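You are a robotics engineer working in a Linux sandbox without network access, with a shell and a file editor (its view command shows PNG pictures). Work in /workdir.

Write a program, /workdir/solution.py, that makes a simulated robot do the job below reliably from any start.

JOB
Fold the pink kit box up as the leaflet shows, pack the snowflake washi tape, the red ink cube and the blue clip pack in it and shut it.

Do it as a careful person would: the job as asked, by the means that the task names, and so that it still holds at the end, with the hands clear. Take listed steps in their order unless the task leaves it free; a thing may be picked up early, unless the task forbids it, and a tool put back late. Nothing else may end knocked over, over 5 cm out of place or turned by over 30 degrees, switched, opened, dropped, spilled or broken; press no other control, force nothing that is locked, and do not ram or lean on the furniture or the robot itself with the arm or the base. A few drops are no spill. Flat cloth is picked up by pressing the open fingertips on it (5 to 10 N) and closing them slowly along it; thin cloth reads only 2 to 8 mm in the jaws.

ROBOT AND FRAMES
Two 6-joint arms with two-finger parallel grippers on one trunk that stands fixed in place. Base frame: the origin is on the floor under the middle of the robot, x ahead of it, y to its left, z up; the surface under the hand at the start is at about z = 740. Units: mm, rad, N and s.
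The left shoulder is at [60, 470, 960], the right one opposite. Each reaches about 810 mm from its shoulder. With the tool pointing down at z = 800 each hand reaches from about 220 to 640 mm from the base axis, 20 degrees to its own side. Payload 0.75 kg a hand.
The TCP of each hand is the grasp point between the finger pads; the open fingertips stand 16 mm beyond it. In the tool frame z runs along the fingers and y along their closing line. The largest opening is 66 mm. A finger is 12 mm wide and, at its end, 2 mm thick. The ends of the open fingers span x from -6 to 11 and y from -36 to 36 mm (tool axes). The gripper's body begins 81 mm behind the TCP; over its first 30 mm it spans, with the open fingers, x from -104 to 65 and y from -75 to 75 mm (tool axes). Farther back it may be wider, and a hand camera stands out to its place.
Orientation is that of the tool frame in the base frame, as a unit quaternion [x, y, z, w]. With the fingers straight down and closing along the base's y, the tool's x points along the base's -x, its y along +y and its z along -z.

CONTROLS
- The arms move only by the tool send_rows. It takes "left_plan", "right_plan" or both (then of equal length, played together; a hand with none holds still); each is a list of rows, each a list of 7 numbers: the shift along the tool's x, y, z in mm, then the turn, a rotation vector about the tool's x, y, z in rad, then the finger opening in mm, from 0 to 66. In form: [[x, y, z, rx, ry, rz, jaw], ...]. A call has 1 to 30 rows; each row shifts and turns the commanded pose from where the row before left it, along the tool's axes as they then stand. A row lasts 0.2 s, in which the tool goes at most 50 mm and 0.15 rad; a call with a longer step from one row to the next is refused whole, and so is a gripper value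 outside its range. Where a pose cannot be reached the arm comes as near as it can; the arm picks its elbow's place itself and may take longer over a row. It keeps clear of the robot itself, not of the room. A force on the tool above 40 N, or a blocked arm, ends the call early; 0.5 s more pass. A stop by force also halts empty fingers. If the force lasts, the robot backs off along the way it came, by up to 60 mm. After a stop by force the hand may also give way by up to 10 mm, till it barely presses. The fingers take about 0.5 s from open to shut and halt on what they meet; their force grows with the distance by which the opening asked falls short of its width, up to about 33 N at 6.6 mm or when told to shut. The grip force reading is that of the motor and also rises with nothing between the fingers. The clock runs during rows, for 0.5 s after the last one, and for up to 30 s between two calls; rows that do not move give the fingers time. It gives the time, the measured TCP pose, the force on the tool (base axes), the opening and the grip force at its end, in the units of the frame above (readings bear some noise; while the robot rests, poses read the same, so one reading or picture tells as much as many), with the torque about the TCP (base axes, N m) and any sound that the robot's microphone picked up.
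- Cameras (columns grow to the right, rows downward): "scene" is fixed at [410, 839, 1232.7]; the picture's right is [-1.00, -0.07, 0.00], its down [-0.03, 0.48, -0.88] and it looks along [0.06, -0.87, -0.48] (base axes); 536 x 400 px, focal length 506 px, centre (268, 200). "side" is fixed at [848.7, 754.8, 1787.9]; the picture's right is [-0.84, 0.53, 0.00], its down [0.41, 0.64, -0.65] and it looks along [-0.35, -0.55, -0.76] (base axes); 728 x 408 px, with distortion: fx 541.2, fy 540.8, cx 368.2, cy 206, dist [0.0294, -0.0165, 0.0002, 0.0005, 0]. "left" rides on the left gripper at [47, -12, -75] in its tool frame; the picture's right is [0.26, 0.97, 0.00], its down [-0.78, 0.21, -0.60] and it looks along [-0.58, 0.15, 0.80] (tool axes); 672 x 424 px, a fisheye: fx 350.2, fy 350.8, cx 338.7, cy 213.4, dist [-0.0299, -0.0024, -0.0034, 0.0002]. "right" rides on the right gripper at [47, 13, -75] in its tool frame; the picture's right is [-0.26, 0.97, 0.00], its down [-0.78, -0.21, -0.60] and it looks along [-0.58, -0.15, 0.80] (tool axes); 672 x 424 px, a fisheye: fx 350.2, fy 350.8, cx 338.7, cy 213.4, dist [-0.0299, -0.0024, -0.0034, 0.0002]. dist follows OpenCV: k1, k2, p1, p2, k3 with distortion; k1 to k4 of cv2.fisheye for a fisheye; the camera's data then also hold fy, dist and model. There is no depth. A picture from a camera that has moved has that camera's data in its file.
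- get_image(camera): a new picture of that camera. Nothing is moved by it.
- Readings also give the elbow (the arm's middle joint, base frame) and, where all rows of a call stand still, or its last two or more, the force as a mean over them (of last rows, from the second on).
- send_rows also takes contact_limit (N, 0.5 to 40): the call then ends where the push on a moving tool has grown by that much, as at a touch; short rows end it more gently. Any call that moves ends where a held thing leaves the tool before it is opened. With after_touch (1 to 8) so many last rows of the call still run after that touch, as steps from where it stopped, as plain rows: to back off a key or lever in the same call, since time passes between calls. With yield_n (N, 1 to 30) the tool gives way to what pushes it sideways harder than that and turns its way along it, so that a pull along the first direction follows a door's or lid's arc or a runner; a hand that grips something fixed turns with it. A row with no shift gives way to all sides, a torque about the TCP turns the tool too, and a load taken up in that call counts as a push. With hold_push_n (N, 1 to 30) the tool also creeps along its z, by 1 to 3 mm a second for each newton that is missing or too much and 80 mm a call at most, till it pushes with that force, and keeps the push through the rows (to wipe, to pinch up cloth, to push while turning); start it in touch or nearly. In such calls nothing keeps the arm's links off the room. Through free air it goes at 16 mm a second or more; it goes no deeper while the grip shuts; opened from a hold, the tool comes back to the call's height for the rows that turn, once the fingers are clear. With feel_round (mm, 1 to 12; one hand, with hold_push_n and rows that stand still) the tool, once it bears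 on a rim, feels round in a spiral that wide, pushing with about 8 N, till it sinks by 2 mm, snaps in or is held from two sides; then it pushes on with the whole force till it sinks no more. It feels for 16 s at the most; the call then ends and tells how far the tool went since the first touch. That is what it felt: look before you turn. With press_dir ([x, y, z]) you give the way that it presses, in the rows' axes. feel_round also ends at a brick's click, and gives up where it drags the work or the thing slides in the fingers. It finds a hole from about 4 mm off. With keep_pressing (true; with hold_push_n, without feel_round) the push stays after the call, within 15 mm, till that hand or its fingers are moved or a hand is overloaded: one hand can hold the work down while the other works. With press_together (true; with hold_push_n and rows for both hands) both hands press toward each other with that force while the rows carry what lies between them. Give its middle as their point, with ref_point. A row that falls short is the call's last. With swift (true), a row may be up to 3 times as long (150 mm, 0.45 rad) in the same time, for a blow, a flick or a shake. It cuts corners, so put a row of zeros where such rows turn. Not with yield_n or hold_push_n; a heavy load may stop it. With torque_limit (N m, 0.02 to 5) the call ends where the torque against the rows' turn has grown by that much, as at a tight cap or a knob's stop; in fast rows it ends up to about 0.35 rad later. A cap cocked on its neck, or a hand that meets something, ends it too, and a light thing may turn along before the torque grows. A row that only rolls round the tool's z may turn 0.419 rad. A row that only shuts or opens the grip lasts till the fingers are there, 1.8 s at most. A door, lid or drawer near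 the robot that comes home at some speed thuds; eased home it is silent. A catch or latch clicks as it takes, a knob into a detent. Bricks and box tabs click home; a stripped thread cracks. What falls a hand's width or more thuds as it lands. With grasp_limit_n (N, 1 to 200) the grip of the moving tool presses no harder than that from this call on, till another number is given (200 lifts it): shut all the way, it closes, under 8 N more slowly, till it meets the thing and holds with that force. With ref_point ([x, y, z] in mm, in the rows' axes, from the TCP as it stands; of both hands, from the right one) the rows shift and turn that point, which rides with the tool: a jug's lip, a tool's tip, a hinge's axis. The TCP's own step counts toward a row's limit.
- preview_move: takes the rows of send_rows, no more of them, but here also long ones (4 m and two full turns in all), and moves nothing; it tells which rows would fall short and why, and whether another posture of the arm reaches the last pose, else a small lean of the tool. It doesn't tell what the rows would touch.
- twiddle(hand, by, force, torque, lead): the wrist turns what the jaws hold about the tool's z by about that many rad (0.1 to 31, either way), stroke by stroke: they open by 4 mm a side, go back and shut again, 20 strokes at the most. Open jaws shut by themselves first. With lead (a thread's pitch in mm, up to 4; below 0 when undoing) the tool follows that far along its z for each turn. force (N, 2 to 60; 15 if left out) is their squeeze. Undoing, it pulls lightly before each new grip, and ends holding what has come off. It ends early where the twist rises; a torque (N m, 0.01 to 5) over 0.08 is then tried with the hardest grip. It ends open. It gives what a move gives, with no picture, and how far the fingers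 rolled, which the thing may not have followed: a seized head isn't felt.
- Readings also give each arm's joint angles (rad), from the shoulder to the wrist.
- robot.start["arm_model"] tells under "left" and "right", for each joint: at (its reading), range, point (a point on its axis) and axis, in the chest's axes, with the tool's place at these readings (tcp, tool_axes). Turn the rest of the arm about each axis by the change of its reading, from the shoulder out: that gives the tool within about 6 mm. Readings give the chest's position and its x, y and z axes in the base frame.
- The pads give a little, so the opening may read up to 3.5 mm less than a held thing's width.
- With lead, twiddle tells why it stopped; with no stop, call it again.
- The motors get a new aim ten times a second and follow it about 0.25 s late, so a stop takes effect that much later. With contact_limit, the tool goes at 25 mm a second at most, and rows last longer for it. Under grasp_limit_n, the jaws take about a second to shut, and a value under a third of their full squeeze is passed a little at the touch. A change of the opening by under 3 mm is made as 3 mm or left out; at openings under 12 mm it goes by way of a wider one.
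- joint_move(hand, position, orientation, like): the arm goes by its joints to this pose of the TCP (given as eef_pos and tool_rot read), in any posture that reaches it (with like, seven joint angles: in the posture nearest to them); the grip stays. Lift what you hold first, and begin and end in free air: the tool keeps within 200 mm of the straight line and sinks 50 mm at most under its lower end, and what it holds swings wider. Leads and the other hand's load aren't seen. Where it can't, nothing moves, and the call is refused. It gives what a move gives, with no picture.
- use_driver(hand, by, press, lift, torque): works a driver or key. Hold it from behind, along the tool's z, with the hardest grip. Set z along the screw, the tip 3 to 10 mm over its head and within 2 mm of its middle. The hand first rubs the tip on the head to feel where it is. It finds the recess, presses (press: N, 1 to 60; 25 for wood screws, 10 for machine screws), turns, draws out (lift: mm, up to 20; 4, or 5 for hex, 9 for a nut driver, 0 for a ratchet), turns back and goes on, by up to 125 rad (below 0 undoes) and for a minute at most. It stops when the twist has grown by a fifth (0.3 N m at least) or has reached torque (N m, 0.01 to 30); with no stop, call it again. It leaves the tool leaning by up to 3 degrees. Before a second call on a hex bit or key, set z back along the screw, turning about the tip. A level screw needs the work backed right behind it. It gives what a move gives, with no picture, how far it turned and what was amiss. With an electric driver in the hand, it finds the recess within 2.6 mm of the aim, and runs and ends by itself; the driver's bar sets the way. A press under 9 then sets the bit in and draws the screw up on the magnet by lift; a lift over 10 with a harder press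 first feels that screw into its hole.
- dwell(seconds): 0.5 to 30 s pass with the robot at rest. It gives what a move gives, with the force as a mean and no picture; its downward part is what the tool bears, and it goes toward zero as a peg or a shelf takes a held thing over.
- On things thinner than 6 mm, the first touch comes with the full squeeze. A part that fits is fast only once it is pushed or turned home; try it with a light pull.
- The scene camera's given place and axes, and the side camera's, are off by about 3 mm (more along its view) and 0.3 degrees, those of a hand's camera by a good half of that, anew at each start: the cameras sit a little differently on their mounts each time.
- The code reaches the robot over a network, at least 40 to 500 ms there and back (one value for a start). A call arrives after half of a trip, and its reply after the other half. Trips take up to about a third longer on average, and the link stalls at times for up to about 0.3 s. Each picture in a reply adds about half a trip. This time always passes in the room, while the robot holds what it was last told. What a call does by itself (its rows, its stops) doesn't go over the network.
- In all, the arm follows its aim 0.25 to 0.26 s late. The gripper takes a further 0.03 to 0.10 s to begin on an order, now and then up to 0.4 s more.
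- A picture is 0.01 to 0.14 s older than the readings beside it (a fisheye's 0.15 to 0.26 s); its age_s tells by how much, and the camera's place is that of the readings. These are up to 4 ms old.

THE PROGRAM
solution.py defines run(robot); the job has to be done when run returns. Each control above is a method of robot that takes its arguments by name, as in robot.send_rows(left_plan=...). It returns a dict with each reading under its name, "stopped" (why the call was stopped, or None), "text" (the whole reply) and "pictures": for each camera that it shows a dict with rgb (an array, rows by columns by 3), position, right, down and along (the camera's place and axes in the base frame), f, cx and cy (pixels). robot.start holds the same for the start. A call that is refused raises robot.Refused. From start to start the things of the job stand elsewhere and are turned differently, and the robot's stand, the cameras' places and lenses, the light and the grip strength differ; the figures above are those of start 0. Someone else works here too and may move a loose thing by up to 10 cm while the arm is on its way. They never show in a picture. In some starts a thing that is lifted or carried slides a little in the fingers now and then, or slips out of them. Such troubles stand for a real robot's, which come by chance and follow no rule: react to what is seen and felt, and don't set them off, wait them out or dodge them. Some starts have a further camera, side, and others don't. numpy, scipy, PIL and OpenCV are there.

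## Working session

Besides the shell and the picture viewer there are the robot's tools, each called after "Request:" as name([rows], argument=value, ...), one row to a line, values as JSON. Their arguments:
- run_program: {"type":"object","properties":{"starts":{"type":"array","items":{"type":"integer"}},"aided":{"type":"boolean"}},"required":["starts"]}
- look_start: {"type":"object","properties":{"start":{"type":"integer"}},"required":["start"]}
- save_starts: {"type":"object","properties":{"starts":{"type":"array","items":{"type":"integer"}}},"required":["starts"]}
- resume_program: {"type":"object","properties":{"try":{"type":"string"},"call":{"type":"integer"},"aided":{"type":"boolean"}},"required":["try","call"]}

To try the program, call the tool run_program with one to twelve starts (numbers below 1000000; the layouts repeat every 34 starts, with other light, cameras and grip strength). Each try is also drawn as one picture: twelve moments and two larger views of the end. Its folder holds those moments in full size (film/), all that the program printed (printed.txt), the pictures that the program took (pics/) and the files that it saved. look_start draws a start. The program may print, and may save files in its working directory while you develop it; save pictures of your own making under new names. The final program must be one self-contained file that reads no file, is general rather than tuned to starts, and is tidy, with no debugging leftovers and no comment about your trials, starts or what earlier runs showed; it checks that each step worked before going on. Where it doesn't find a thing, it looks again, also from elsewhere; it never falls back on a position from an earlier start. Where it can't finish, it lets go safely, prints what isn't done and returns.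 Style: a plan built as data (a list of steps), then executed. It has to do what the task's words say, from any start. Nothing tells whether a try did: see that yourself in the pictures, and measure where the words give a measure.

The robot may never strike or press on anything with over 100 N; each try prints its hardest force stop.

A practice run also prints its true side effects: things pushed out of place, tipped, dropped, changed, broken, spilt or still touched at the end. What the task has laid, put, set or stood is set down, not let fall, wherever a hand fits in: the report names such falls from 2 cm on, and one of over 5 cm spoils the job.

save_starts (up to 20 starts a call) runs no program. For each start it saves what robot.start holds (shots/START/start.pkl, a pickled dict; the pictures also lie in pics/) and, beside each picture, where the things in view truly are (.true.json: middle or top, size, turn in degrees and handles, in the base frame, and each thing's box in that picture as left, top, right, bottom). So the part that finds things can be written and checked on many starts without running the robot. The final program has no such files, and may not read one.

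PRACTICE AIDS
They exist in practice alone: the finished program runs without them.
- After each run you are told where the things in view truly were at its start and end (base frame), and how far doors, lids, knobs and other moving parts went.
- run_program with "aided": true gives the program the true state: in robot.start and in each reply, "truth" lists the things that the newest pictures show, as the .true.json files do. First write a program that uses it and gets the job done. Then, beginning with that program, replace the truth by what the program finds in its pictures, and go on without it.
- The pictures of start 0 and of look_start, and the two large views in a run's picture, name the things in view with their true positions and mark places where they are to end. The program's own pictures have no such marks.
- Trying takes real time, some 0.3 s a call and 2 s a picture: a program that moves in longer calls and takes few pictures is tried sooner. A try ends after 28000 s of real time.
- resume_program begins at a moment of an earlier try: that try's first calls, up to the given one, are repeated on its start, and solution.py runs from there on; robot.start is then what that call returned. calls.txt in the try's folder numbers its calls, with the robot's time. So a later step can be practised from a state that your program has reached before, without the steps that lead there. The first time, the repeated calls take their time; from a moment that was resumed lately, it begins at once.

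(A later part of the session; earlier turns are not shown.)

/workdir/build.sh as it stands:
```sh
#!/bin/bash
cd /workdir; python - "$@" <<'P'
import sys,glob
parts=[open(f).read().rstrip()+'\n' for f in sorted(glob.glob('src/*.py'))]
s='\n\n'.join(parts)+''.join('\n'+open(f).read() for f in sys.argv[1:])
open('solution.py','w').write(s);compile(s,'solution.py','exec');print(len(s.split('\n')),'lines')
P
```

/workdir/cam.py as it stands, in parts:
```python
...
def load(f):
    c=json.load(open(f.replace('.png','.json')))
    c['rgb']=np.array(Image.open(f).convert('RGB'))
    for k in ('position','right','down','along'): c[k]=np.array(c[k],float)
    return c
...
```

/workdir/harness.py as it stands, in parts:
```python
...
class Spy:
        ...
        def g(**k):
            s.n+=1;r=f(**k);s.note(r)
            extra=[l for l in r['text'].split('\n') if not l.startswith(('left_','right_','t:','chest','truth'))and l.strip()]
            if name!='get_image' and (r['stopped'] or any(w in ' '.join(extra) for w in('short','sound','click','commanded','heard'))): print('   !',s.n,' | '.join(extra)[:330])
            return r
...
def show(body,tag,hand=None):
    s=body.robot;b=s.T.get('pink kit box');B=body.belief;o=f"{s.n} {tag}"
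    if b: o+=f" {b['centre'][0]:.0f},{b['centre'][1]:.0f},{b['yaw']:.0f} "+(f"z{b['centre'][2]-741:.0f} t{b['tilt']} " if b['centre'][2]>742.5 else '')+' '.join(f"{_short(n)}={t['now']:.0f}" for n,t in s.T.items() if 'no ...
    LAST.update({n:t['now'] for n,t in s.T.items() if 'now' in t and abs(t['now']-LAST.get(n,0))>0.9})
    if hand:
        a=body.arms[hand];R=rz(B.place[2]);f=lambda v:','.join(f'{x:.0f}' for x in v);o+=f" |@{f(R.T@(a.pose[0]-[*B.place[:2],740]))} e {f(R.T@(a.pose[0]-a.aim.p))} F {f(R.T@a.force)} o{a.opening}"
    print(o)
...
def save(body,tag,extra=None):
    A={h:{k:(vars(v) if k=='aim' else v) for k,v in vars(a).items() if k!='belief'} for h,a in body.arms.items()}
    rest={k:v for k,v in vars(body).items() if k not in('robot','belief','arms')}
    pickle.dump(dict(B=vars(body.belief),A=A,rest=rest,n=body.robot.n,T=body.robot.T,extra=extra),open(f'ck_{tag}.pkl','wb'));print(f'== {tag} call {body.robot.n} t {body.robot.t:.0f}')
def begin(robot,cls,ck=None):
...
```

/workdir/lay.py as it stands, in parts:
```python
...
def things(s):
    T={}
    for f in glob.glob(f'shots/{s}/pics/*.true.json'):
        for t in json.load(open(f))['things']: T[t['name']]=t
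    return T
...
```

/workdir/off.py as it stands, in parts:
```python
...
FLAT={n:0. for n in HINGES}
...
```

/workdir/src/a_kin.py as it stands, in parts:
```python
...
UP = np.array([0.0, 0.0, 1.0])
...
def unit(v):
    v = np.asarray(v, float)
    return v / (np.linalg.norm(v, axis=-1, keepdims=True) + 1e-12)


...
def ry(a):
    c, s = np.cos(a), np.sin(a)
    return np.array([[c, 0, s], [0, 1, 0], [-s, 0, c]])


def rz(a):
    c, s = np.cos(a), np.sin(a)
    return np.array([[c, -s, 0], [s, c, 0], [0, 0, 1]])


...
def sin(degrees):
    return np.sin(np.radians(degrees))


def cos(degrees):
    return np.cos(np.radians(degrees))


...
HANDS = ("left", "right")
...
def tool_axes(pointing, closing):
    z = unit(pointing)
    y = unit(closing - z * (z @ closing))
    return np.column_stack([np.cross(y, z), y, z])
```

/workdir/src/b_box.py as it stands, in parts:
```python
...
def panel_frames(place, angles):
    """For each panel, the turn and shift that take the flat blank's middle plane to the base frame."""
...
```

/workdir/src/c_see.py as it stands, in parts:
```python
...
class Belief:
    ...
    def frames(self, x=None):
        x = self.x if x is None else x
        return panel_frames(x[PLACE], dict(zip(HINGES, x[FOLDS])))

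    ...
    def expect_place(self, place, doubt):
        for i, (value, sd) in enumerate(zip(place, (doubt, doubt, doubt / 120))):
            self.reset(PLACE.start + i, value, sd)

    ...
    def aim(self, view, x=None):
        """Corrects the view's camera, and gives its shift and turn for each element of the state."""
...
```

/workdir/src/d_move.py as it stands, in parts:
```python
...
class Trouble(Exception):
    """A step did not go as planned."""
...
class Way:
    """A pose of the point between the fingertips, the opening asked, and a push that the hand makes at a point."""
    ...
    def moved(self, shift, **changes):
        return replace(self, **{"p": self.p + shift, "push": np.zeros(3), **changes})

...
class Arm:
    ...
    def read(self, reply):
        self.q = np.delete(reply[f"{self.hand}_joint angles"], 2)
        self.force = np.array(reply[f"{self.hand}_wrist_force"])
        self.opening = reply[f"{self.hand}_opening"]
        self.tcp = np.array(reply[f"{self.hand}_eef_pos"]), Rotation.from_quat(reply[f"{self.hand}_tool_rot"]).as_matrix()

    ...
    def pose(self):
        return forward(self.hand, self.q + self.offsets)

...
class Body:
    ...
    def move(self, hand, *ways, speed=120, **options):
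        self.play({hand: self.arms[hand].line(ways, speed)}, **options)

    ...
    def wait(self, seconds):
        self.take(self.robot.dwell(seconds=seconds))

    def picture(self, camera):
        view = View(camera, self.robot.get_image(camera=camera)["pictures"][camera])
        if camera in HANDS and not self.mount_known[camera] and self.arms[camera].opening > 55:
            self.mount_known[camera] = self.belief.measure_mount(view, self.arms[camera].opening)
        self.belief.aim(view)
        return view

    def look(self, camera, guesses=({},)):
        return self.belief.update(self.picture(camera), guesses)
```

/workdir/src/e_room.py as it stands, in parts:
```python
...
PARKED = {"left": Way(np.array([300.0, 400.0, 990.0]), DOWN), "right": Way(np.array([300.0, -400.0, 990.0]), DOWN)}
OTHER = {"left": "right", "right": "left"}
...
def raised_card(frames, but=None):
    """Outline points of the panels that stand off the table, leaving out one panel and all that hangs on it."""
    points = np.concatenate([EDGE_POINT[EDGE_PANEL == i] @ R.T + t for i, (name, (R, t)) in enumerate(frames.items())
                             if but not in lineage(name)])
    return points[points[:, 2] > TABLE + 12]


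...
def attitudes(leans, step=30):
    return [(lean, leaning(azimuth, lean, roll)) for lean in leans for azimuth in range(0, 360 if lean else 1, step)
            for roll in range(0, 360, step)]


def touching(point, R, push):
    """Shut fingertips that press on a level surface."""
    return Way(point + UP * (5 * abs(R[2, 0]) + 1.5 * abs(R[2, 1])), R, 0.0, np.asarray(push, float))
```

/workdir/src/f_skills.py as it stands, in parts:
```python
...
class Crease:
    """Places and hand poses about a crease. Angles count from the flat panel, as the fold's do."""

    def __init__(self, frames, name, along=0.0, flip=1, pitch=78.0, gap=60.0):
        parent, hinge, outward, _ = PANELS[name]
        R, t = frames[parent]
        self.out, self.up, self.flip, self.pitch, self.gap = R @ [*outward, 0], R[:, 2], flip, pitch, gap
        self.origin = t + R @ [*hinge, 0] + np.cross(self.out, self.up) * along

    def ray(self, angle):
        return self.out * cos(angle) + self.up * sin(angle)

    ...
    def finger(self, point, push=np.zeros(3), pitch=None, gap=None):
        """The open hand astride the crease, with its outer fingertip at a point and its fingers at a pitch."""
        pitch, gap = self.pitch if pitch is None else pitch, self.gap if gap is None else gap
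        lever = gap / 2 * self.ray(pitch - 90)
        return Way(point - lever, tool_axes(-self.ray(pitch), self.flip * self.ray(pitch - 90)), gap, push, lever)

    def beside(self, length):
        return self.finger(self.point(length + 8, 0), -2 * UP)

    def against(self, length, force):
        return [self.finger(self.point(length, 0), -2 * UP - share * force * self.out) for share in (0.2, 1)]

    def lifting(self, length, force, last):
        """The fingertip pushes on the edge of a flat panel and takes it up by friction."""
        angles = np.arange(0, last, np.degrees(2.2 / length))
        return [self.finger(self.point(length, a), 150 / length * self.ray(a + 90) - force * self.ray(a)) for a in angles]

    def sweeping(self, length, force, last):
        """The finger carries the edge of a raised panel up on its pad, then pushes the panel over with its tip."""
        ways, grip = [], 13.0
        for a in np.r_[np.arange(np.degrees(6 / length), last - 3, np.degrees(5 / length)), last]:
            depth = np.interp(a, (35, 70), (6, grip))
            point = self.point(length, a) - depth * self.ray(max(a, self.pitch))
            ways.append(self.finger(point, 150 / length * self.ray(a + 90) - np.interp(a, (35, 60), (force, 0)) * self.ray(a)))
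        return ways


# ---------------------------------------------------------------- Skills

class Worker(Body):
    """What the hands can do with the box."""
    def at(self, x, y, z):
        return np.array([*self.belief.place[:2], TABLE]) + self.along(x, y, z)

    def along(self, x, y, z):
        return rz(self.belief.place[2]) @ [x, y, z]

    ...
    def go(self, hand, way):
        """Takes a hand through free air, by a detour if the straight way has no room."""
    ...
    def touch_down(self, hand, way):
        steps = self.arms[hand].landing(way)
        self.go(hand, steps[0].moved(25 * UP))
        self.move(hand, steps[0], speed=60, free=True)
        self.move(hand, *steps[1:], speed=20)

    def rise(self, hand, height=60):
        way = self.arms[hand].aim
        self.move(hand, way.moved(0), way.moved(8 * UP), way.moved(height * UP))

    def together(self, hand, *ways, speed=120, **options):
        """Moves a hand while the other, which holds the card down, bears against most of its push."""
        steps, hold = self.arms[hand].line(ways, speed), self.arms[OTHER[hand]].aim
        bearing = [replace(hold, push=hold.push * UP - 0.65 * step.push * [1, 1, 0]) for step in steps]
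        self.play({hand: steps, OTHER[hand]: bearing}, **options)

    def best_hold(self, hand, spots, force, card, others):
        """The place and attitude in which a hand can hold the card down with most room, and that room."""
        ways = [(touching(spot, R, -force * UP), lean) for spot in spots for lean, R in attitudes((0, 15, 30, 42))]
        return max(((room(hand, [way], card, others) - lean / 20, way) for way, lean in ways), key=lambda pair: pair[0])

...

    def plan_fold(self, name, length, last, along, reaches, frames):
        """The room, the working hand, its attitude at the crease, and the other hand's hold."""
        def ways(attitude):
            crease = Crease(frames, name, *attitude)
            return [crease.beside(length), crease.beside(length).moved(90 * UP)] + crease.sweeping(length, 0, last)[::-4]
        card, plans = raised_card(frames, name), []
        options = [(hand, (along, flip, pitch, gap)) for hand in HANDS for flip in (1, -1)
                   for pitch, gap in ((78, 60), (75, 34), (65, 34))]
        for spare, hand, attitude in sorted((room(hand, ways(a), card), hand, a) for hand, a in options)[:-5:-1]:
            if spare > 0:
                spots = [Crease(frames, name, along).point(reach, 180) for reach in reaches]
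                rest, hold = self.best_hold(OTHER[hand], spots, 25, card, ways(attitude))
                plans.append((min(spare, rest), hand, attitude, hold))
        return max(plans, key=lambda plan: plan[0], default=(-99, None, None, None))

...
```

View /workdir/v/scene0.png

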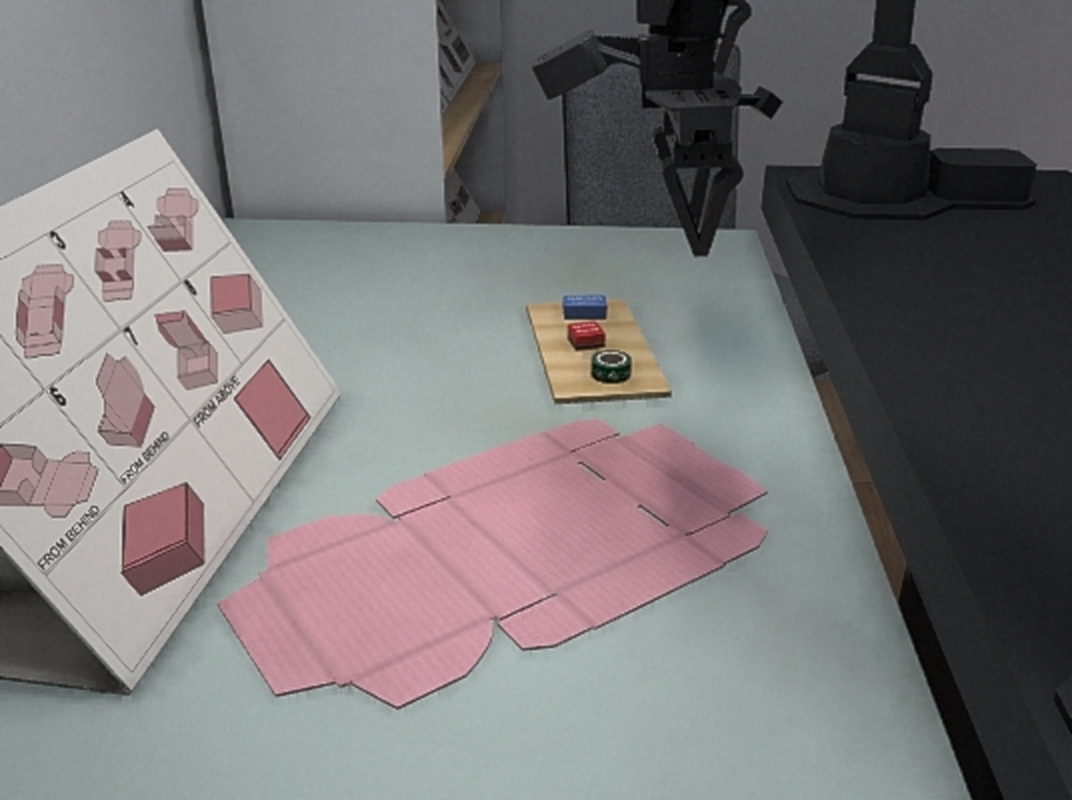

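```bash
cd /workdir; cat old_skills.py; cat lay.py; cat sheet.py; cat off.py; cat shots/29/pics/*scene.true.json | python -c "
import json,sys
d=json.load(sys.stdin)
for t in (d if isinstance(d,list) else d.get('things',d)): print(json.dumps(t)[:330])"
```

```text
# ---------------------------------------------------------------- Skills

DOWN = tool_axes(-UP, np.array([0.0, 1.0, 0.0]))
PARKED = {"left": Way(np.array([300.0, 400.0, 990.0]), DOWN), "right": Way(np.array([300.0, -400.0, 990.0]), DOWN)}


class Crease:
    """Places and hand poses about a crease. Angles count from the flat panel, as the fold's do."""

    def __init__(self, frames, name, along=0.0, flip=1):
        parent, hinge, outward, _ = PANELS[name]
        R, t = frames[parent]
        self.out, self.up, self.flip = R @ [*outward, 0], R[:, 2], flip
        self.origin = t + R @ [*hinge, 0] + np.cross(self.out, self.up) * along

    def ray(self, angle):
        return self.out * cos(angle) + self.up * sin(angle)

    def point(self, radius, angle, outside=0.0):
        return self.origin + radius * self.ray(angle) + outside * self.ray(angle - 90)

    def hand(self, point, finger, angle, gap, squeeze=0.0, push=np.zeros(3)):
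        """The fingers parallel to a panel at this angle, with the outer (1) or inner (-1) one's tip at a point."""
        lever = finger * gap / 2 * self.ray(angle - 90)
        R = tool_axes(-self.ray(angle), self.flip * self.ray(angle - 90))
        return Way(point - lever, R, max(0.0, gap - squeeze), push, lever)


def lift_ways(crease, length):
    """One fingertip holds the parent down; the other pushes on the flap's edge and takes it up as the hand rolls."""
    inside = min(13.0, WIDE - length - 6)
    anchor, press = crease.point(inside, 180, CARD / 2), -13 * UP
    span = length + inside
    above = crease.hand(anchor + 6 * UP, -1, 87, span + 6)
    down = [crease.hand(anchor, -1, 87, span + 6), crease.hand(anchor, -1, 87, span + 6, push=press)]
    squeeze = [crease.hand(anchor, -1, 87, span, 7, press)] * 4
    roll = []
    for lean in np.r_[1:10:1.5, 10:44:3]:
        angle = lean + np.degrees(np.arcsin(inside * sin(lean) / length))
        gap = np.linalg.norm(crease.point(length, angle) - anchor)
        roll.append(crease.hand(anchor, -1, 87 + lean, gap, 7, press))
    back = [crease.hand(anchor, -1, 130, WIDE, push=press)] * 2 + [crease.hand(anchor, -1, 90, WIDE, push=press / 3)]
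    return above, down, squeeze, roll, back


def pinch_ways(crease, length, angle):
    """The jaws close on a flap that stands at a small angle, while the hand rises and sets it upright."""
    depth = length * sin(angle) - 2
    ways = []
    for a in np.linspace(angle, 90, 10):
        gap = min(WIDE, depth / np.tan(np.radians(a)) + CARD / sin(a))
        ways.append(crease.hand(crease.point(length, a, CARD / 2) - (depth + 2) * UP, 1, 90, gap, 10, -3 * UP))
    return ways, length - depth - 2


def bend_ways(crease, radius, first, last):
    return [crease.hand(crease.point(radius, a), 0, a, 0, push=-4 * UP) for a in np.linspace(first, last, 9)]
import json,glob,numpy as np,cv2
from cam import *
def things(s):
    T={}
    for f in glob.glob(f'shots/{s}/pics/*.true.json'):
        for t in json.load(open(f))['things']: T[t['name']]=t
    return T
if __name__=='__main__':
    tiles=[]
    for s in range(0,34):
        c=load(f'shots/{s}/pics/000_side.png')
        im=warp(c,[900,600,740],[0,-1,0],[-1,0,0],275,200,4).copy()
        cv2.putText(im,str(s),(3,14),0,.5,(255,255,0),1)
        px=lambda x,y:(int((600-y)/4),int((900-x)/4))
        for x in(200,400,600): cv2.line(im,px(x,600),px(x,560),(255,0,0))
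        cv2.circle(im,px(60,-470),int(680/4),(0,0,255));cv2.line(im,px(900,0),px(860,0),(255,0,0))
        tiles.append(im)
    tiles+=[tiles[0]*0]*2
    Image.fromarray(np.vstack([np.hstack(tiles[i*6:i*6+6]) for i in range(6)])).save('v/a.png')
    print(sorted(set(k for s in range(34) for k in things(s))))
import sys,glob,numpy as np
from PIL import Image,ImageDraw
d=sorted(glob.glob('runs/*'))[-1] if len(sys.argv)<2 or sys.argv[1]=='-' else glob.glob(f'runs/{sys.argv[1]}*')[0]
fs=[f for f in sorted(glob.glob(d+'/pics/*.png')) if '/000' not in f]
if len(sys.argv)>2: fs=[f for f in fs if any(k in f.split('/')[-1] for k in sys.argv[2].split(','))]
w,h=(560,353);n=3
W=Image.new('RGB',(w*n,h*((len(fs)+n-1)//n)))
for j,f in enumerate(fs):
    im=Image.open(f).convert('RGB');im.thumbnail((w,h));ImageDraw.Draw(im).text((3,3),f.split('/')[-1],fill=(255,255,0));W.paste(im,((j%n)*w,(j//n)*h))
W.save('v/a.png');print(d,len(fs))
"offline helpers"
import glob,pickle,json,sys,time
for f in sorted(glob.glob('/workdir/src/*.py')): exec(compile(open(f).read(),f,'exec'))
from PIL import Image
np.set_printoptions(precision=2,suppress=True,linewidth=200)
FLAT={n:0. for n in HINGES}
def draw(v,frames,span=4):
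    im=v.rgb.copy();i,p,_,_=visible_edges(frames,v.eye)
    for u in v.project(p):
        if abs(u).max()<2000: cv2.circle(im,tuple((u*8).astype(int)),7,(0,0,255),-1,cv2.LINE_AA,3)
    i,p,m,g,n=v.card_edges(frames,span)
    for u,mm in zip(v.project(p),m): cv2.circle(im,tuple((u*8).astype(int)),8,(0,200,0) if abs(mm)<1.5 else (255,120,0),-1,cv2.LINE_AA,3)
    return im
def sheet(ims,n=2,f='v/a.png',scale=1):
    h=max(i.shape[0] for i in ims);w=max(i.shape[1] for i in ims)
    ims=[np.pad(i,((0,h-i.shape[0]),(0,w-i.shape[1]),(0,0))) for i in ims];ims+=[ims[0]*0]*(-len(ims)%n)
    im=np.vstack([np.hstack(ims[i:i+n]) for i in range(0,len(ims),n)])
    Image.fromarray(cv2.resize(im,None,fx=scale,fy=scale,interpolation=cv2.INTER_AREA)).save(f)
def shot(s): return pickle.load(open(f'/workdir/shots/{s}/start.pkl','rb'))
def mounts_of(st):
    M={}
    for h in HANDS:
        v=View(h,st['pictures'][h]);R=Rotation.from_quat(st[h+'_tool_rot']).as_matrix();p=np.array(st[h+'_eef_pos'])+R@TIPS
        M[h]=(R.T@(v.eye-p),R.T@v.axes)
    return M
{"name": "pink kit box", "centre": [396.0, 140.0, 741.0], "size": [153.0, 133.0, 3.0], "yaw": -16.0, "tilt": 0, "foot_top_z": [740.0, 743.0], "box": [158, 236, 274, 293]}
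{"name": "snowflake washi tape", "centre": [475.0, -236.0, 757.0], "size": [42.0, 42.0, 19.0], "yaw": -97.0, "tilt": 0, "foot_top_z": [748.0, 767.0], "box": [431, 285, 462, 311]}
{"name": "pink kit box inside", "top": [396.0, 142.0, 743.0], "size": [126.0, 96.0], "yaw": -16.0}
{"name": "red ink cube", "centre": [400.0, -213.0, 757.0], "size": [34.0, 34.0, 19.0], "yaw": 71.0, "tilt": 0, "foot_top_z": [748.0, 767.0], "box": [396, 302, 431, 332]}
{"name": "blue clip pack", "centre": [336.0, -166.0, 757.0], "size": [50.0, 30.0, 19.0], "yaw": 57.0, "tilt": 0, "foot_top_z": [748.0, 767.0], "box": [346, 311, 385, 347]}
{"name": "goods board", "centre": [403.0, -205.0, 744.0], "size": [120.0, 240.0, 8.0], "yaw": 63.0, "tilt": 0, "foot_top_z": [740.0, 748.0], "box": [316, 280, 500, 371]}
{"name": "pink kit box front wall", "centre": [371.0, 53.0, 741.0], "moves": "turns", "axis": [-0.96, 0.27, 0.0], "pivot": [378.0, 76.0, 741.0], "now": -0.0, "shut_open": [90.0, 0.0], "box": [202, 261, 294, 306]}
{"name": "pink kit box left front ear", "centre": [275.0, 78.0, 741.0], "handles": [[278.0, 54.0, 741.0]], "moves": "turns", "axis": [-0.96, 0.27, 0.0], "pivot": [282.0, 107.0, 741.0], "now": -0.0, "shut_open": [90.0, 0.0], "box": [191, 292, 222, 309]}
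{"name": "pink kit box wall top", "centre": [364.0, 27.0, 741.0], "moves": "turns", "axis": [-0.96, 0.27, 0.0], "pivot": [365.0, 31.0, 741.0], "now": -0.0, "shut_open": [90.0, 0.0], "box": [222, 272, 294, 307]}
{"name": "pink kit box inner wall", "centre": [357.0, 2.0, 741.0], "handles": [[353.0, -13.0, 741.0]], "moves": "turns", "axis": [-0.96, 0.27, 0.0], "pivot": [363.0, 24.0, 741.0], "now": 0.0, "shut_open": [90.0, 0.0], "box": [225, 273, 312, 318]}
{"name": "pink kit box left side", "centre": [299.0, 167.0, 741.0], "moves": "turns", "axis": [0.27, 0.96, 0.0], "pivot": [322.0, 161.0, 741.0], "now": -0.0, "shut_open": [90.0, 0.0], "box": [135, 262, 201, 296]}
{"name": "pink kit box right front ear", "centre": [467.0, 24.0, 741.0], "handles": [[457.0, 4.0, 741.0]], "moves": "turns", "axis": [-0.96, 0.27, 0.0], "pivot": [476.0, 52.0, 741.0], "now": -0.0, "shut_open": [90.0, 0.0], "box": [275, 253, 312, 274]}
{"name": "pink kit box back wall", "centre": [420.0, 227.0, 741.0], "moves": "turns", "axis": [0.96, -0.27, 0.0], "pivot": [414.0, 204.0, 741.0], "now": -0.0, "shut_open": [90.0, 0.0], "box": [145, 228, 228, 262]}
{"name": "pink kit box right side", "centre": [492.0, 113.0, 741.0], "moves": "turns", "axis": [-0.27, -0.96, 0.0], "pivot": [470.0, 120.0, 741.0], "now": -0.0, "shut_open": [90.0, 0.0], "box": [230, 229, 293, 261]}
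{"name": "pink kit box left back ear", "centre": [324.0, 254.0, 741.0], "handles": [[338.0, 270.0, 741.0]], "moves": "turns", "axis": [0.96, -0.27, 0.0], "pivot": [316.0, 228.0, 741.0], "now": 0.0, "shut_open": [90.0, 0.0], "box": [127, 252, 158, 271]}
{"name": "pink kit box right back ear", "centre": [516.0, 200.0, 741.0], "handles": [[518.0, 220.0, 741.0]], "moves": "turns", "axis": [0.96, -0.27, 0.0], "pivot": [510.0, 174.0, 741.0], "now": 0.0, "shut_open": [90.0, 0.0], "box": [214, 222, 247, 236]}
```

```bash
cd /workdir; python lay.py; python - <<'P'
from lay import things
for s in range(34):
    T=things(s);b=T['pink kit box'];g=T['goods board']
    print(s,[int(v) for v in b['centre'][:2]],int(b['yaw']),'|',[int(v) for v in g['centre'][:2]],int(g['yaw']),end=' ;; ')
P
```

```text
['blue clip pack', 'goods board', 'pink kit box', 'pink kit box back wall', 'pink kit box front wall', 'pink kit box inner wall', 'pink kit box inside', 'pink kit box left back ear', 'pink kit box left front ear', 'pink kit box left lid wing', 'pink kit box left side', 'pink kit box lid', 'pink kit box lid flap', 'pink kit box right back ear', 'pink kit box right front ear', 'pink kit box right lid wing', 'pink kit box right side', 'pink kit box wall top', 'red ink cube', 'snowflake washi tape']
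0 [431, 146] -51 | [413, -179] -169 ;; Traceback (most recent call last):
  File "<stdin>", line 3, in <module>
KeyError: 'goods board'
```

View /workdir/v/a.png

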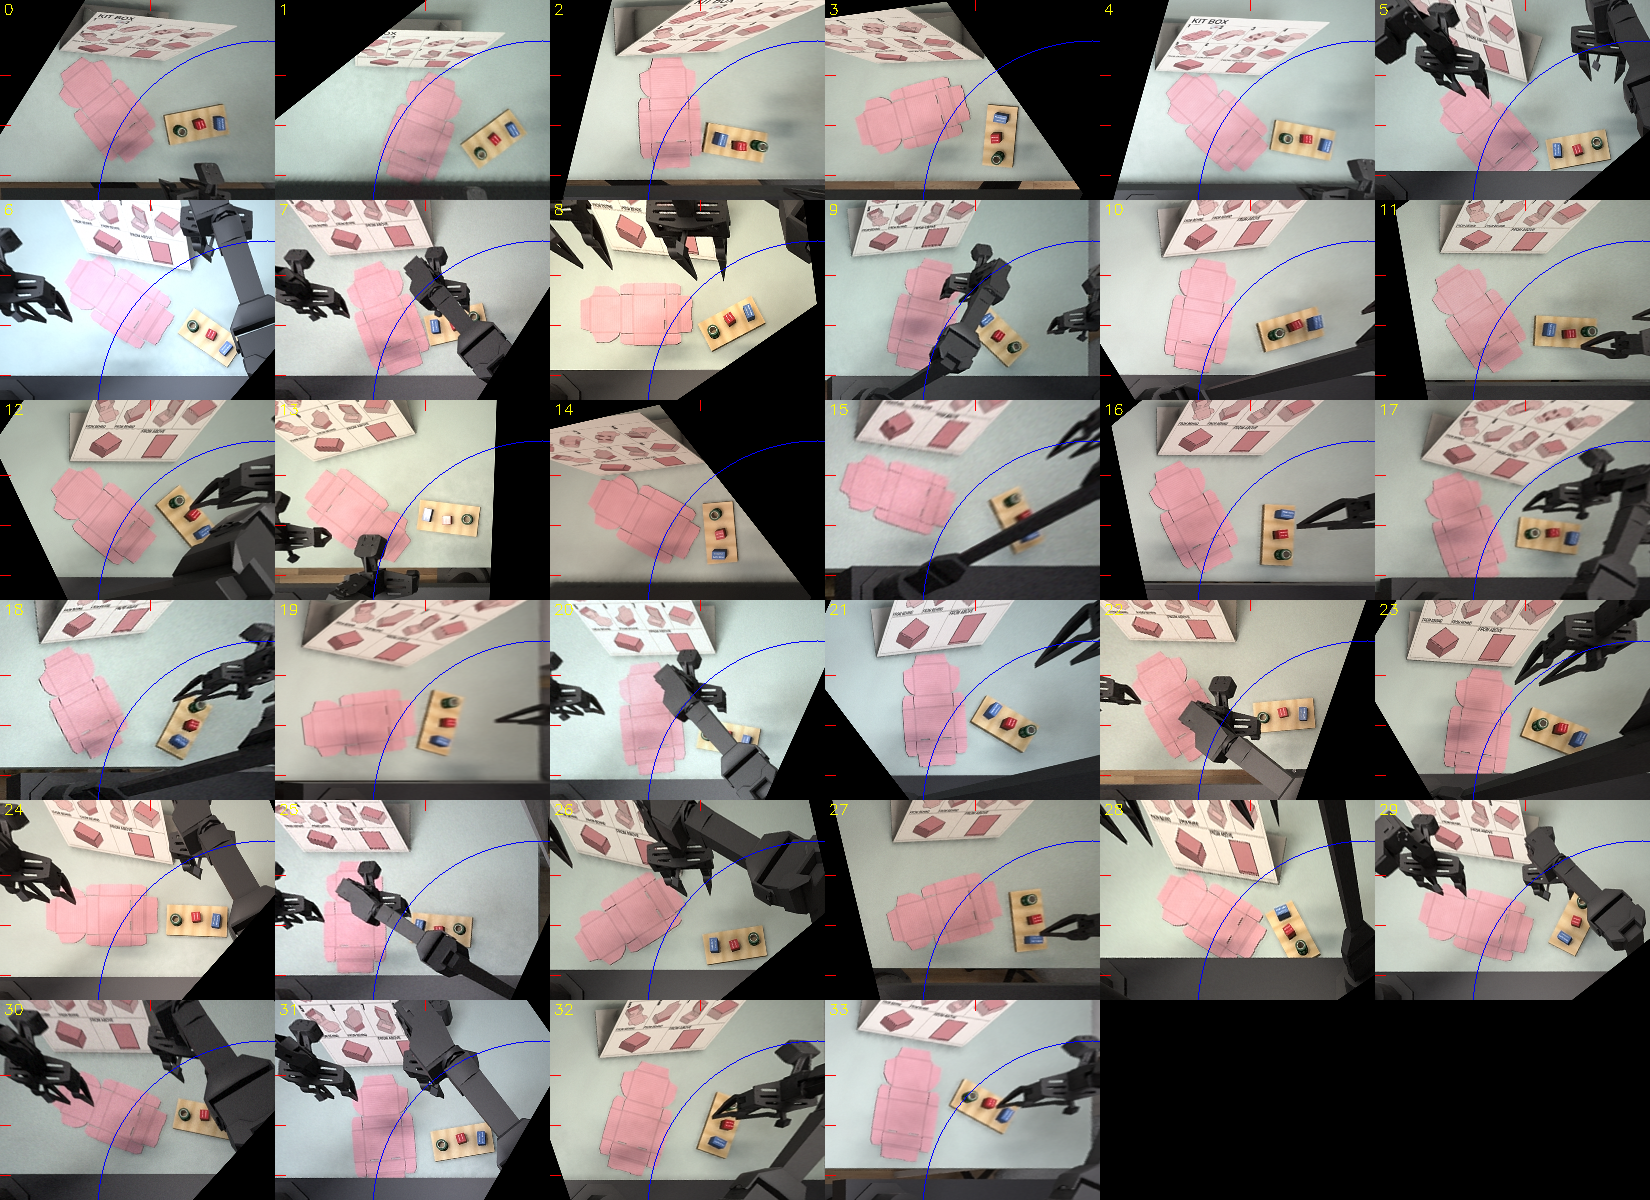

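```bash
cd /workdir
cat > t12.py <<'E'
from off import *
w=Worker.__new__(Worker)
def test(name,length,last,along,reaches,ang,grid):
    for yaw in grid[2]:
      for y in grid[1]:
        o=[]
        for x in grid[0]:
            s,h,a,hold=w.plan_fold(name,length,last,along,reaches,panel_frames((x,y,np.radians(yaw)),{**FLAT,**ang}))
            o.append(f"{x}:{s:4.0f} {h[0] if h else '-'}{a[1:] if a else ''}")
        print(name,yaw,y,' | '.join(o),flush=True)
t=time.time()
test('left side',47.3,138,0,(90,110,125),{},((400,425,450),(0,50),(-15,0,15)))
test('right side',47.3,138,0,(90,110,125),{'left side':80},((310,335,360),(0,40,80),(-20,0,20)))
print(time.time()-t)
E
python t12.py
```

```text
left side -15 0 400:   4 l(1, 78, 60) | 425:   8 l(1, 75, 34) | 450:   5 l(1, 75, 34)
left side -15 50 400:  -6 l(1, 78, 60) | 425:   8 l(1, 75, 34) | 450:   1 l(1, 75, 34)
left side 0 0 400:  -2 l(1, 78, 60) | 425:  -1 r(1, 75, 34) | 450:   3 r(1, 65, 34)
left side 0 50 400:  -2 r(-1, 78, 60) | 425:   6 r(1, 75, 34) | 450:  -0 l(-1, 65, 34)
left side 15 0 400:   4 r(-1, 78, 60) | 425:   8 r(-1, 75, 34) | 450:   5 r(-1, 75, 34)
left side 15 50 400:   4 r(-1, 78, 60) | 425:  12 r(-1, 75, 34) | 450:  10 r(1, 65, 34)
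right side -20 0 310:  -2 r(1, 75, 34) | 335:  -8 r(1, 78, 60) | 360: -99 -
right side -20 40 310: -99 - | 335: -99 - | 360: -99 -
right side -20 80 310: -17 l(-1, 78, 60) | 335: -99 - | 360: -99 -
right side 0 0 310: -99 - | 335: -99 - | 360: -99 -
right side 0 40 310: -12 l(-1, 78, 60) | 335: -99 - | 360: -99 -
right side 0 80 310:  -7 l(-1, 75, 34) | 335:  -5 l(-1, 75, 34) | 360:  -9 l(-1, 78, 60)
right side 20 0 310:  -2 l(-1, 75, 34) | 335:  -8 l(-1, 78, 60) | 360: -99 -
right side 20 40 310:  -2 l(-1, 75, 34) | 335:  -2 l(-1, 75, 34) | 360:  -2 l(-1, 75, 34)
right side 20 80 310:  -2 l(-1, 75, 34) | 335:  -2 l(-1, 75, 34) | 360:  -2 l(-1, 75, 34)
36.389495849609375
```

```bash
cd /workdir; python - <<'E'
s=open('src/f_skills.py').read()
s=s.replace('''def __init__(self, frames, name, along=0.0, flip=1, pitch=78.0, gap=60.0):''','''def __init__(self, frames, name, along=0.0, flip=1, pitch=78.0, gap=60.0, tilt=0.0):''')
s=s.replace('''        self.origin = t + R''','''        self.tilt = tilt
        self.origin = t + R''')
s=s.replace('''        return Way(point - lever, tool_axes(-self.ray(pitch), self.flip * self.ray(pitch - 90)), gap, push, lever)''','''        R = tool_axes(-self.ray(pitch), self.flip * self.ray(pitch - 90)) @ ry(np.radians(self.tilt))
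        return Way(point - lever + 5 * abs(sin(self.tilt)) * self.ray(pitch), R, gap, push, lever)''')
s=s.replace('''(hand, (along, flip, pitch, gap)) for hand in HANDS for flip in (1, -1)
                   for pitch, gap in ((78, 60), (75, 34), (65, 34))]''','''(hand, (along, flip, 76, 40, tilt)) for hand in HANDS for flip in (1, -1) for tilt in (-25, 0, 25)]''')
open('src/f_skills.py','w').write(s)
s=open('t12.py').read()
s=s[:s.index('t=time.time()')]+'''
test('right side',47.3,138,0,(90,110,125),{},((320,345,370),(20,60),(-15,0,15)))
test('right side',47.3,138,0,(90,110,125),{'left side':80},((320,345,370),(20,60),(0,)))
test('left side',47.3,138,0,(90,110,125),{'right side':80},((400,425,450),(20,60),(-15,0,15)))
test('left side',47.3,138,0,(90,110,125),{},((400,425,450),(20,60),(0,)))
'''
s=s.replace("a[1:] if a","(a[1],a[4]) if a")
open('t12.py','w').write(s)
E
python t12.py
```

```text
right side -15 20 320:  12 r(1, 25) | 345:  12 r(1, 25) | 370:  13 r(1, 25)
right side -15 60 320:  12 r(1, 25) | 345:   9 r(1, 25) | 370: -99 -
right side 0 20 320:   8 l(-1, 25) | 345:   8 l(-1, 25) | 370:   1 l(-1, 25)
right side 0 60 320:   8 l(-1, 25) | 345:   8 l(-1, 25) | 370:  13 l(-1, 25)
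right side 15 20 320:  12 l(-1, 25) | 345:  13 l(-1, 25) | 370:  13 l(1, -25)
right side 15 60 320:  12 l(-1, 25) | 345:  13 l(-1, 25) | 370:  13 l(1, -25)
right side 0 20 320:   3 r(1, 25) | 345:   6 l(-1, 25) | 370:   1 l(-1, 25)
right side 0 60 320:   3 l(-1, 25) | 345:   6 l(-1, 25) | 370:   9 l(-1, 25)
left side -15 20 400:   2 l(-1, -25) | 425:  -1 r(1, -25) | 450:   3 l(-1, -25)
left side -15 60 400:   1 l(1, 25) | 425:   2 r(1, -25) | 450:  -2 r(1, -25)
left side 0 20 400: -99 - | 425:   6 r(-1, 25) | 450:   6 r(-1, 25)
left side 0 60 400: -99 - | 425:   9 r(-1, 25) | 450:   9 r(-1, 25)
left side 15 20 400:   4 r(-1, 25) | 425:  -2 l(-1, -25) | 450:   2 r(1, -25)
left side 15 60 400:   4 r(-1, 25) | 425:   4 r(-1, 25) | 450:   4 r(-1, 25)
left side 0 20 400: -99 - | 425:   8 r(1, -25) | 450:   8 r(-1, 25)
left side 0 60 400: -99 - | 425:  12 r(-1, 25) | 450:   9 r(-1, 25)
```

```bash
cd /workdir
python - <<'E'
s=open('src/f_skills.py').read()
a=s.index('    def lifting(');b=s.index('# ---------------------------------------------------------------- Skills')
s=s[:a]+'''    def lifting(self, length, force, last):
        """The fingertip pushes on the edge of a flat panel and takes it up by friction."""
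        angles = np.arange(0, last, np.degrees(1.8 / length))
        return [self.finger(self.point(length, a), 60 / length * self.ray(a + 90) - force * self.ray(a)) for a in angles]

    def sweeping(self, length, force, first, last):
        """The finger carries the edge of a raised panel up on its pad, then pushes the panel over with its tip."""
        ways, start = [], min(13.0, length * sin(first))
        slow = np.arange(np.degrees(np.arcsin(start / length)), 45, np.degrees(1.8 / length))
        for a in np.r_[slow, np.arange(45, last - 3, np.degrees(5 / length)), last]:
            point = self.point(length, a) - np.interp(a, (25, 55), (start, 13)) * self.ray(max(a, self.pitch))
            push = np.interp(a, (0, 90), (50, 150)) / length * self.ray(a + 90) - np.interp(a, (35, 60), (force, 0)) * self.ray(a)
            ways.append(self.finger(point, push))
        return ways


'''+s[b:]
a=s.index('    def plan_fold(')
s=s[:a]+'''    def drag(self, hand, start, end, force):
        """Presses shut fingertips on something flat and slides it along the table."""
        card, others = self.card(), [self.arms[OTHER[hand]].aim]
        paths = [(lean, [touching(p, R, -force * UP) for p in np.linspace(start, end, 4)])
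                 for lean, R in attitudes((0, 15, 30, 42))]
        spare, path = max(((room(hand, path, card, others) - lean / 4, path) for lean, path in paths), key=lambda pair: pair[0])
        if spare < -10:
            raise Trouble("there is no room to slide it")
        pull = force * (0.5 * unit(end - start) - UP)
        self.touch_down(hand, path[0])
        self.move(hand, replace(path[0], push=pull), replace(path[-1], push=pull), path[-1], speed=60)
        self.rise(hand)

    def plan_fold(self, name, length, last, along, reaches, frames):
        """The room, the working hand, its attitude at the crease, and the other hand's hold."""
        def ways(attitude):
            crease = Crease(frames, name, *attitude)
            return [crease.beside(length), crease.beside(length).moved(90 * UP)] + crease.sweeping(length, 0, 40, last)[::-5]
        card, plans = raised_card(frames, name), []
        options = [(hand, (along, flip, 76, 40, tilt)) for hand in HANDS for flip in (1, -1) for tilt in (-25, 0, 25)]
        for spare, hand, attitude in sorted((room(hand, ways(a), card), hand, a) for hand, a in options)[:-5:-1]:
            if spare > 0:
                spots = [Crease(frames, name, along).point(reach, 180) for reach in reaches]
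                rest, hold = self.best_hold(OTHER[hand], spots, 25, card, ways(attitude))
                plans.append((min(spare, rest), hand, attitude, hold))
        return max(plans, key=lambda plan: plan[0], default=(-99, None, None, None))

    def fold_up(self, name, length, last, seconds, along, reaches):
        """Lifts a flat panel by its edge, folds it over to an angle and holds it there for a while."""
        spare, hand, attitude, hold = self.plan_fold(name, length, last, along, reaches, self.belief.frames())
        print('   plan', round(spare), hand, attitude, hold.R[:, 2])
        holder, arm = OTHER[hand], self.arms[hand]
        self.go(holder, PARKED[holder])
        self.go(hand, Crease(self.belief.frames(), name, *attitude).beside(length).moved(90 * UP))
        self.touch_down(holder, hold)
        self.look(hand)
        for _ in range(6):
            crease, angle = Crease(self.belief.frames(), name, *attitude), self.belief.angles[name]
            if angle > 0.45 * last:
                break
            self.touch_down(hand, crease.beside(length))
            if angle < 4.5:
                self.together(hand, *crease.against(length, 10), speed=20)
                crease.origin += crease.out * np.clip((arm.pose[0] - arm.aim.p) @ crease.out, -6, 6)
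                self.together(hand, *crease.lifting(length, 10, 40))
                self.together(hand, arm.aim.moved(12 * crease.out), speed=50)
            else:
                sweep = crease.sweeping(length, 7, angle, last)
                self.together(hand, *crease.against(length * cos(min(angle, 16)), 7), speed=20)
                self.together(hand, *sweep)
                self.wait(seconds)
                back = [way.moved(0) for way in sweep[::-3] if (way.p - crease.origin) @ crease.out < -crease.gap / 2 + 12]
                self.together(hand, *back, back[-1].moved(12 * crease.out + 10 * UP), back[-1].moved(12 * crease.out + 70 * UP))
            self.together(hand, crease.beside(length).moved(90 * UP))
            self.look(hand, [{name: a} for a in (5, 25, 50, 80, 105)])
        self.rise(holder)
'''
open('src/f_skills.py','w').write(s)
E
cat > x4.py <<'E'
def run(robot):
    b=begin(robot,Worker,'/workdir/runs/021_start29/ck_cal.pkl');B=b.belief;T=b.robot.T
    def board(tag):
        print(tag,[(t['centre'][:2],t['yaw']) for n,t in T.items() if n in('goods board','red ink cube')])
    board('board')
    g=T['goods board'];c=np.array([*g['centre'][:2],748.]);R=rz(np.radians(g['yaw']))
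    b.go('left',PARKED['left'])
    spots=[c+R@[s*45,0,0] for s in(1,-1)];print(spots)
    p=min(spots,key=lambda p:p[1])
    b.drag('right',p,p+[0,-100,0],15);b.picture('side');board('board')
    # tow test: front ear sideways, then wing
    p=b.at(100,-90,3);b.drag('right',p,p+b.along(-80,0,0),12);b.picture('side');show(b,'tow ear')
    b.go('right',PARKED['right'])
    t=T['pink kit box'];B.expect_place([*t['centre'][:2],np.radians(t['yaw'])],5)
    p=b.at(0,-142,3);b.drag('right',p,p+b.along(80,0,0),12);b.picture('side');show(b,'tow inner')
    b.go('right',PARKED['right'])
    t=T['pink kit box'];B.expect_place([*t['centre'][:2],np.radians(t['yaw'])],5)
    p=b.at(-92,188,3);b.drag('left',p,p+b.along(-80,0,0),12);b.picture('side');show(b,'tow wing')
    t=T['pink kit box'];B.expect_place([*t['centre'][:2],np.radians(t['yaw'])],5)
    save(b,'tow')
E
./build.sh harness.py x4.py; sed -n 1,3p runs/021_start29/calls.txt; ls runs | tail -3
```

```text
991 lines
1 1.8 s joint_move
2 3.9 s joint_move
3 8.0 s send_rows
023_start29
024_start29
025_start29
```

Request:
resume_program(try="021_start29", call=15, aided=true)

```text
start 29: the program ran to its end; ended at 98 s after 27 calls; force stops 0; side effects: kb board was pushed out of place; picture: runs/026_start29/film.png
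truly, at the start (base frame, mm): pink kit box middle [396.0, 140.0, 741.0], turned -16.0 degrees; snowflake washi tape middle [475.0, -236.0, 757.0], turned -97.0 degrees; pink kit box inside top [396.0, 142.0, 743.0], turned -16.0 degrees; red ink cube middle [400.0, -213.0, 757.0], turned 71.0 degrees; blue clip pack middle [336.0, -166.0, 757.0], turned 57.0 degrees; goods board middle [403.0, -205.0, 744.0], turned 63.0 degrees; pink kit box front wall middle [371.0, 53.0, 741.0], turned to -0.0 degrees (shut 90.0, open 0.0); pink kit box left front ear middle [275.0, 78.0, 741.0], turned to -0.0 degrees (shut 90.0, open 0.0); pink kit box wall top middle [364.0, 27.0, 741.0], turned to -0.0 degrees (shut 90.0, open 0.0); pink kit box inner wall middle [357.0, 2.0, 741.0], turned to 0.0 degrees (shut 90.0, open 0.0); pink kit box left side middle [299.0, 167.0, 741.0], turned to -0.0 degrees (shut 90.0, open 0.0); pink kit box right front ear middle [467.0, 24.0, 741.0], turned to -0.0 degrees (shut 90.0, open 0.0); pink kit box back wall middle [420.0, 227.0, 741.0], turned to -0.0 degrees (shut 90.0, open 0.0); pink kit box right side middle [492.0, 113.0, 741.0], turned to -0.0 degrees (shut 90.0, open 0.0); pink kit box left back ear middle [324.0, 254.0, 741.0], turned to 0.0 degrees (shut 90.0, open 0.0); pink kit box right back ear middle [516.0, 200.0, 741.0], turned to 0.0 degrees (shut 90.0, open 0.0)
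truly, at the end (base frame, mm): pink kit box middle [380.0, 172.0, 742.0], turned -10.0 degrees; snowflake washi tape middle [475.0, -318.0, 757.0], turned -93.0 degrees; pink kit box inside top [380.0, 174.0, 743.0], turned -10.0 degrees; red ink cube middle [399.0, -295.0, 757.0], turned 74.0 degrees; blue clip pack middle [332.0, -254.0, 757.0], turned 61.0 degrees; pink kit box left lid wing middle [322.0, 363.0, 741.0], turned to 0.0 degrees (shut 90.0, open 0.0); pink kit box lid middle [410.0, 345.0, 741.0], turned to 0.0 degrees (shut 90.0, open 0.0); pink kit box left back ear middle [297.0, 278.0, 742.0], turned to 0.0 degrees (shut 90.0, open 0.0); pink kit box lid flap middle [424.0, 424.0, 742.0], turned to 0.0 degrees (shut 90.0, open 0.0); pink kit box back wall middle [396.0, 261.0, 742.0], turned to -0.0 degrees (shut 90.0, open 0.0); pink kit box right lid wing middle [499.0, 332.0, 742.0], turned to 0.0 degrees (shut 90.0, open 0.0); pink kit box left side middle [281.0, 190.0, 742.0], turned to 0.0 degrees (shut 90.0, open 0.0); pink kit box right back ear middle [494.0, 244.0, 742.0], turned to 0.0 degrees (shut 90.0, open 0.0); pink kit box right side middle [479.0, 155.0, 742.0], turned to 0.0 degrees (shut 90.0, open 0.0); pink kit box left front ear middle [265.0, 99.0, 742.0], turned to 0.0 degrees (shut 90.0, open 0.0); goods board middle [401.0, -294.0, 744.0], turned 67.0 degrees
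truly, parts that move: pink kit box front wall turns from 90 (shut) to 0 (open) degrees: -0 at the start, -0 to -0 on the way, 0 at the end; pink kit box left front ear turns from 90 (shut) to 0 (open) degrees: -0 at the start, -0 to -0 on the way, 0 at the end; pink kit box wall top turns from 90 (shut) to 0 (open) degrees: -0 at the start, -0.1 to -0 on the way, -0.1 at the end; pink kit box inner wall turns from 90 (shut) to 0 (open) degrees: 0 at the start, 0 to 0.1 on the way, 0.1 at the end; pink kit box left side turns from 90 (shut) to 0 (open) degrees: -0 at the start, -0 to -0 on the way, 0 at the end; pink kit box right front ear turns from 90 (shut) to 0 (open) degrees: -0 at the start, -0 to -0 on the way, 0 at the end; pink kit box back wall turns from 90 (shut) to 0 (open) degrees: -0 at the start, -0 to -0 on the way, -0 at the end; pink kit box right side turns from 90 (shut) to 0 (open) degrees: -0 at the start, -0 to -0 on the way, 0 at the end
board [([400.0, -213.0], 71.0), ([403.0, -205.0], 63.0)]
[array([ 423.4, -164.9,  748. ]), array([ 382.6, -245.1,  748. ])]
19 touch_dow:810 r 396,140,-16  |@93,-377,8 e -1,-0,0 F -0,-2,16 o0.0
20 drag:851 r 396,140,-16  |@123,-476,8 e 2,-3,0 F 2,-1,12 o0.0
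21 drag:852 r 396,140,-16  |@117,-475,65 e -3,-3,-3 F 0,-1,-2 o0.0
board [([399.0, -295.0], 74.0), ([401.0, -294.0], 67.0)]
25 touch_dow:810 r 396,140,-16  |@100,-90,5 e -0,-0,-0 F 1,1,12 o0.0
26 drag:851 r 355,171,-28  |@21,-89,6 e 1,1,1 F 1,5,9 o0.0
27 drag:852 r 355,170,-28  |@20,-97,52 e 0,-7,-14 F -0,0,-2 o0.0
28 tow ear 355,170,-28 
32 touch_dow:810 r 355,169,-28  |@-1,-141,4 e -1,1,0 F -1,2,11 o0.0
33 drag:851 r 404,140,-21  |@82,-143,4 e 2,-1,0 F 1,-2,12 o0.0
34 drag:852 r 404,140,-21  |@81,-145,55 e 1,-3,-9 F -0,-0,-2 o0.0
35 tow inner 404,140,-21 
39 touch_dow:810 l 404,140,-21  |@-89,187,6 e 3,-1,1 F 3,-1,15 o0.0
40 drag:851 l 380,172,-10  |@-168,189,6 e 4,1,1 F 0,-0,7 o0.0
41 drag:852 l 380,172,-10  |@-173,189,62 e -1,1,-2 F 1,1,-2 o0.0
42 tow wing 380,172,-10 
== tow call 42 t 97
```

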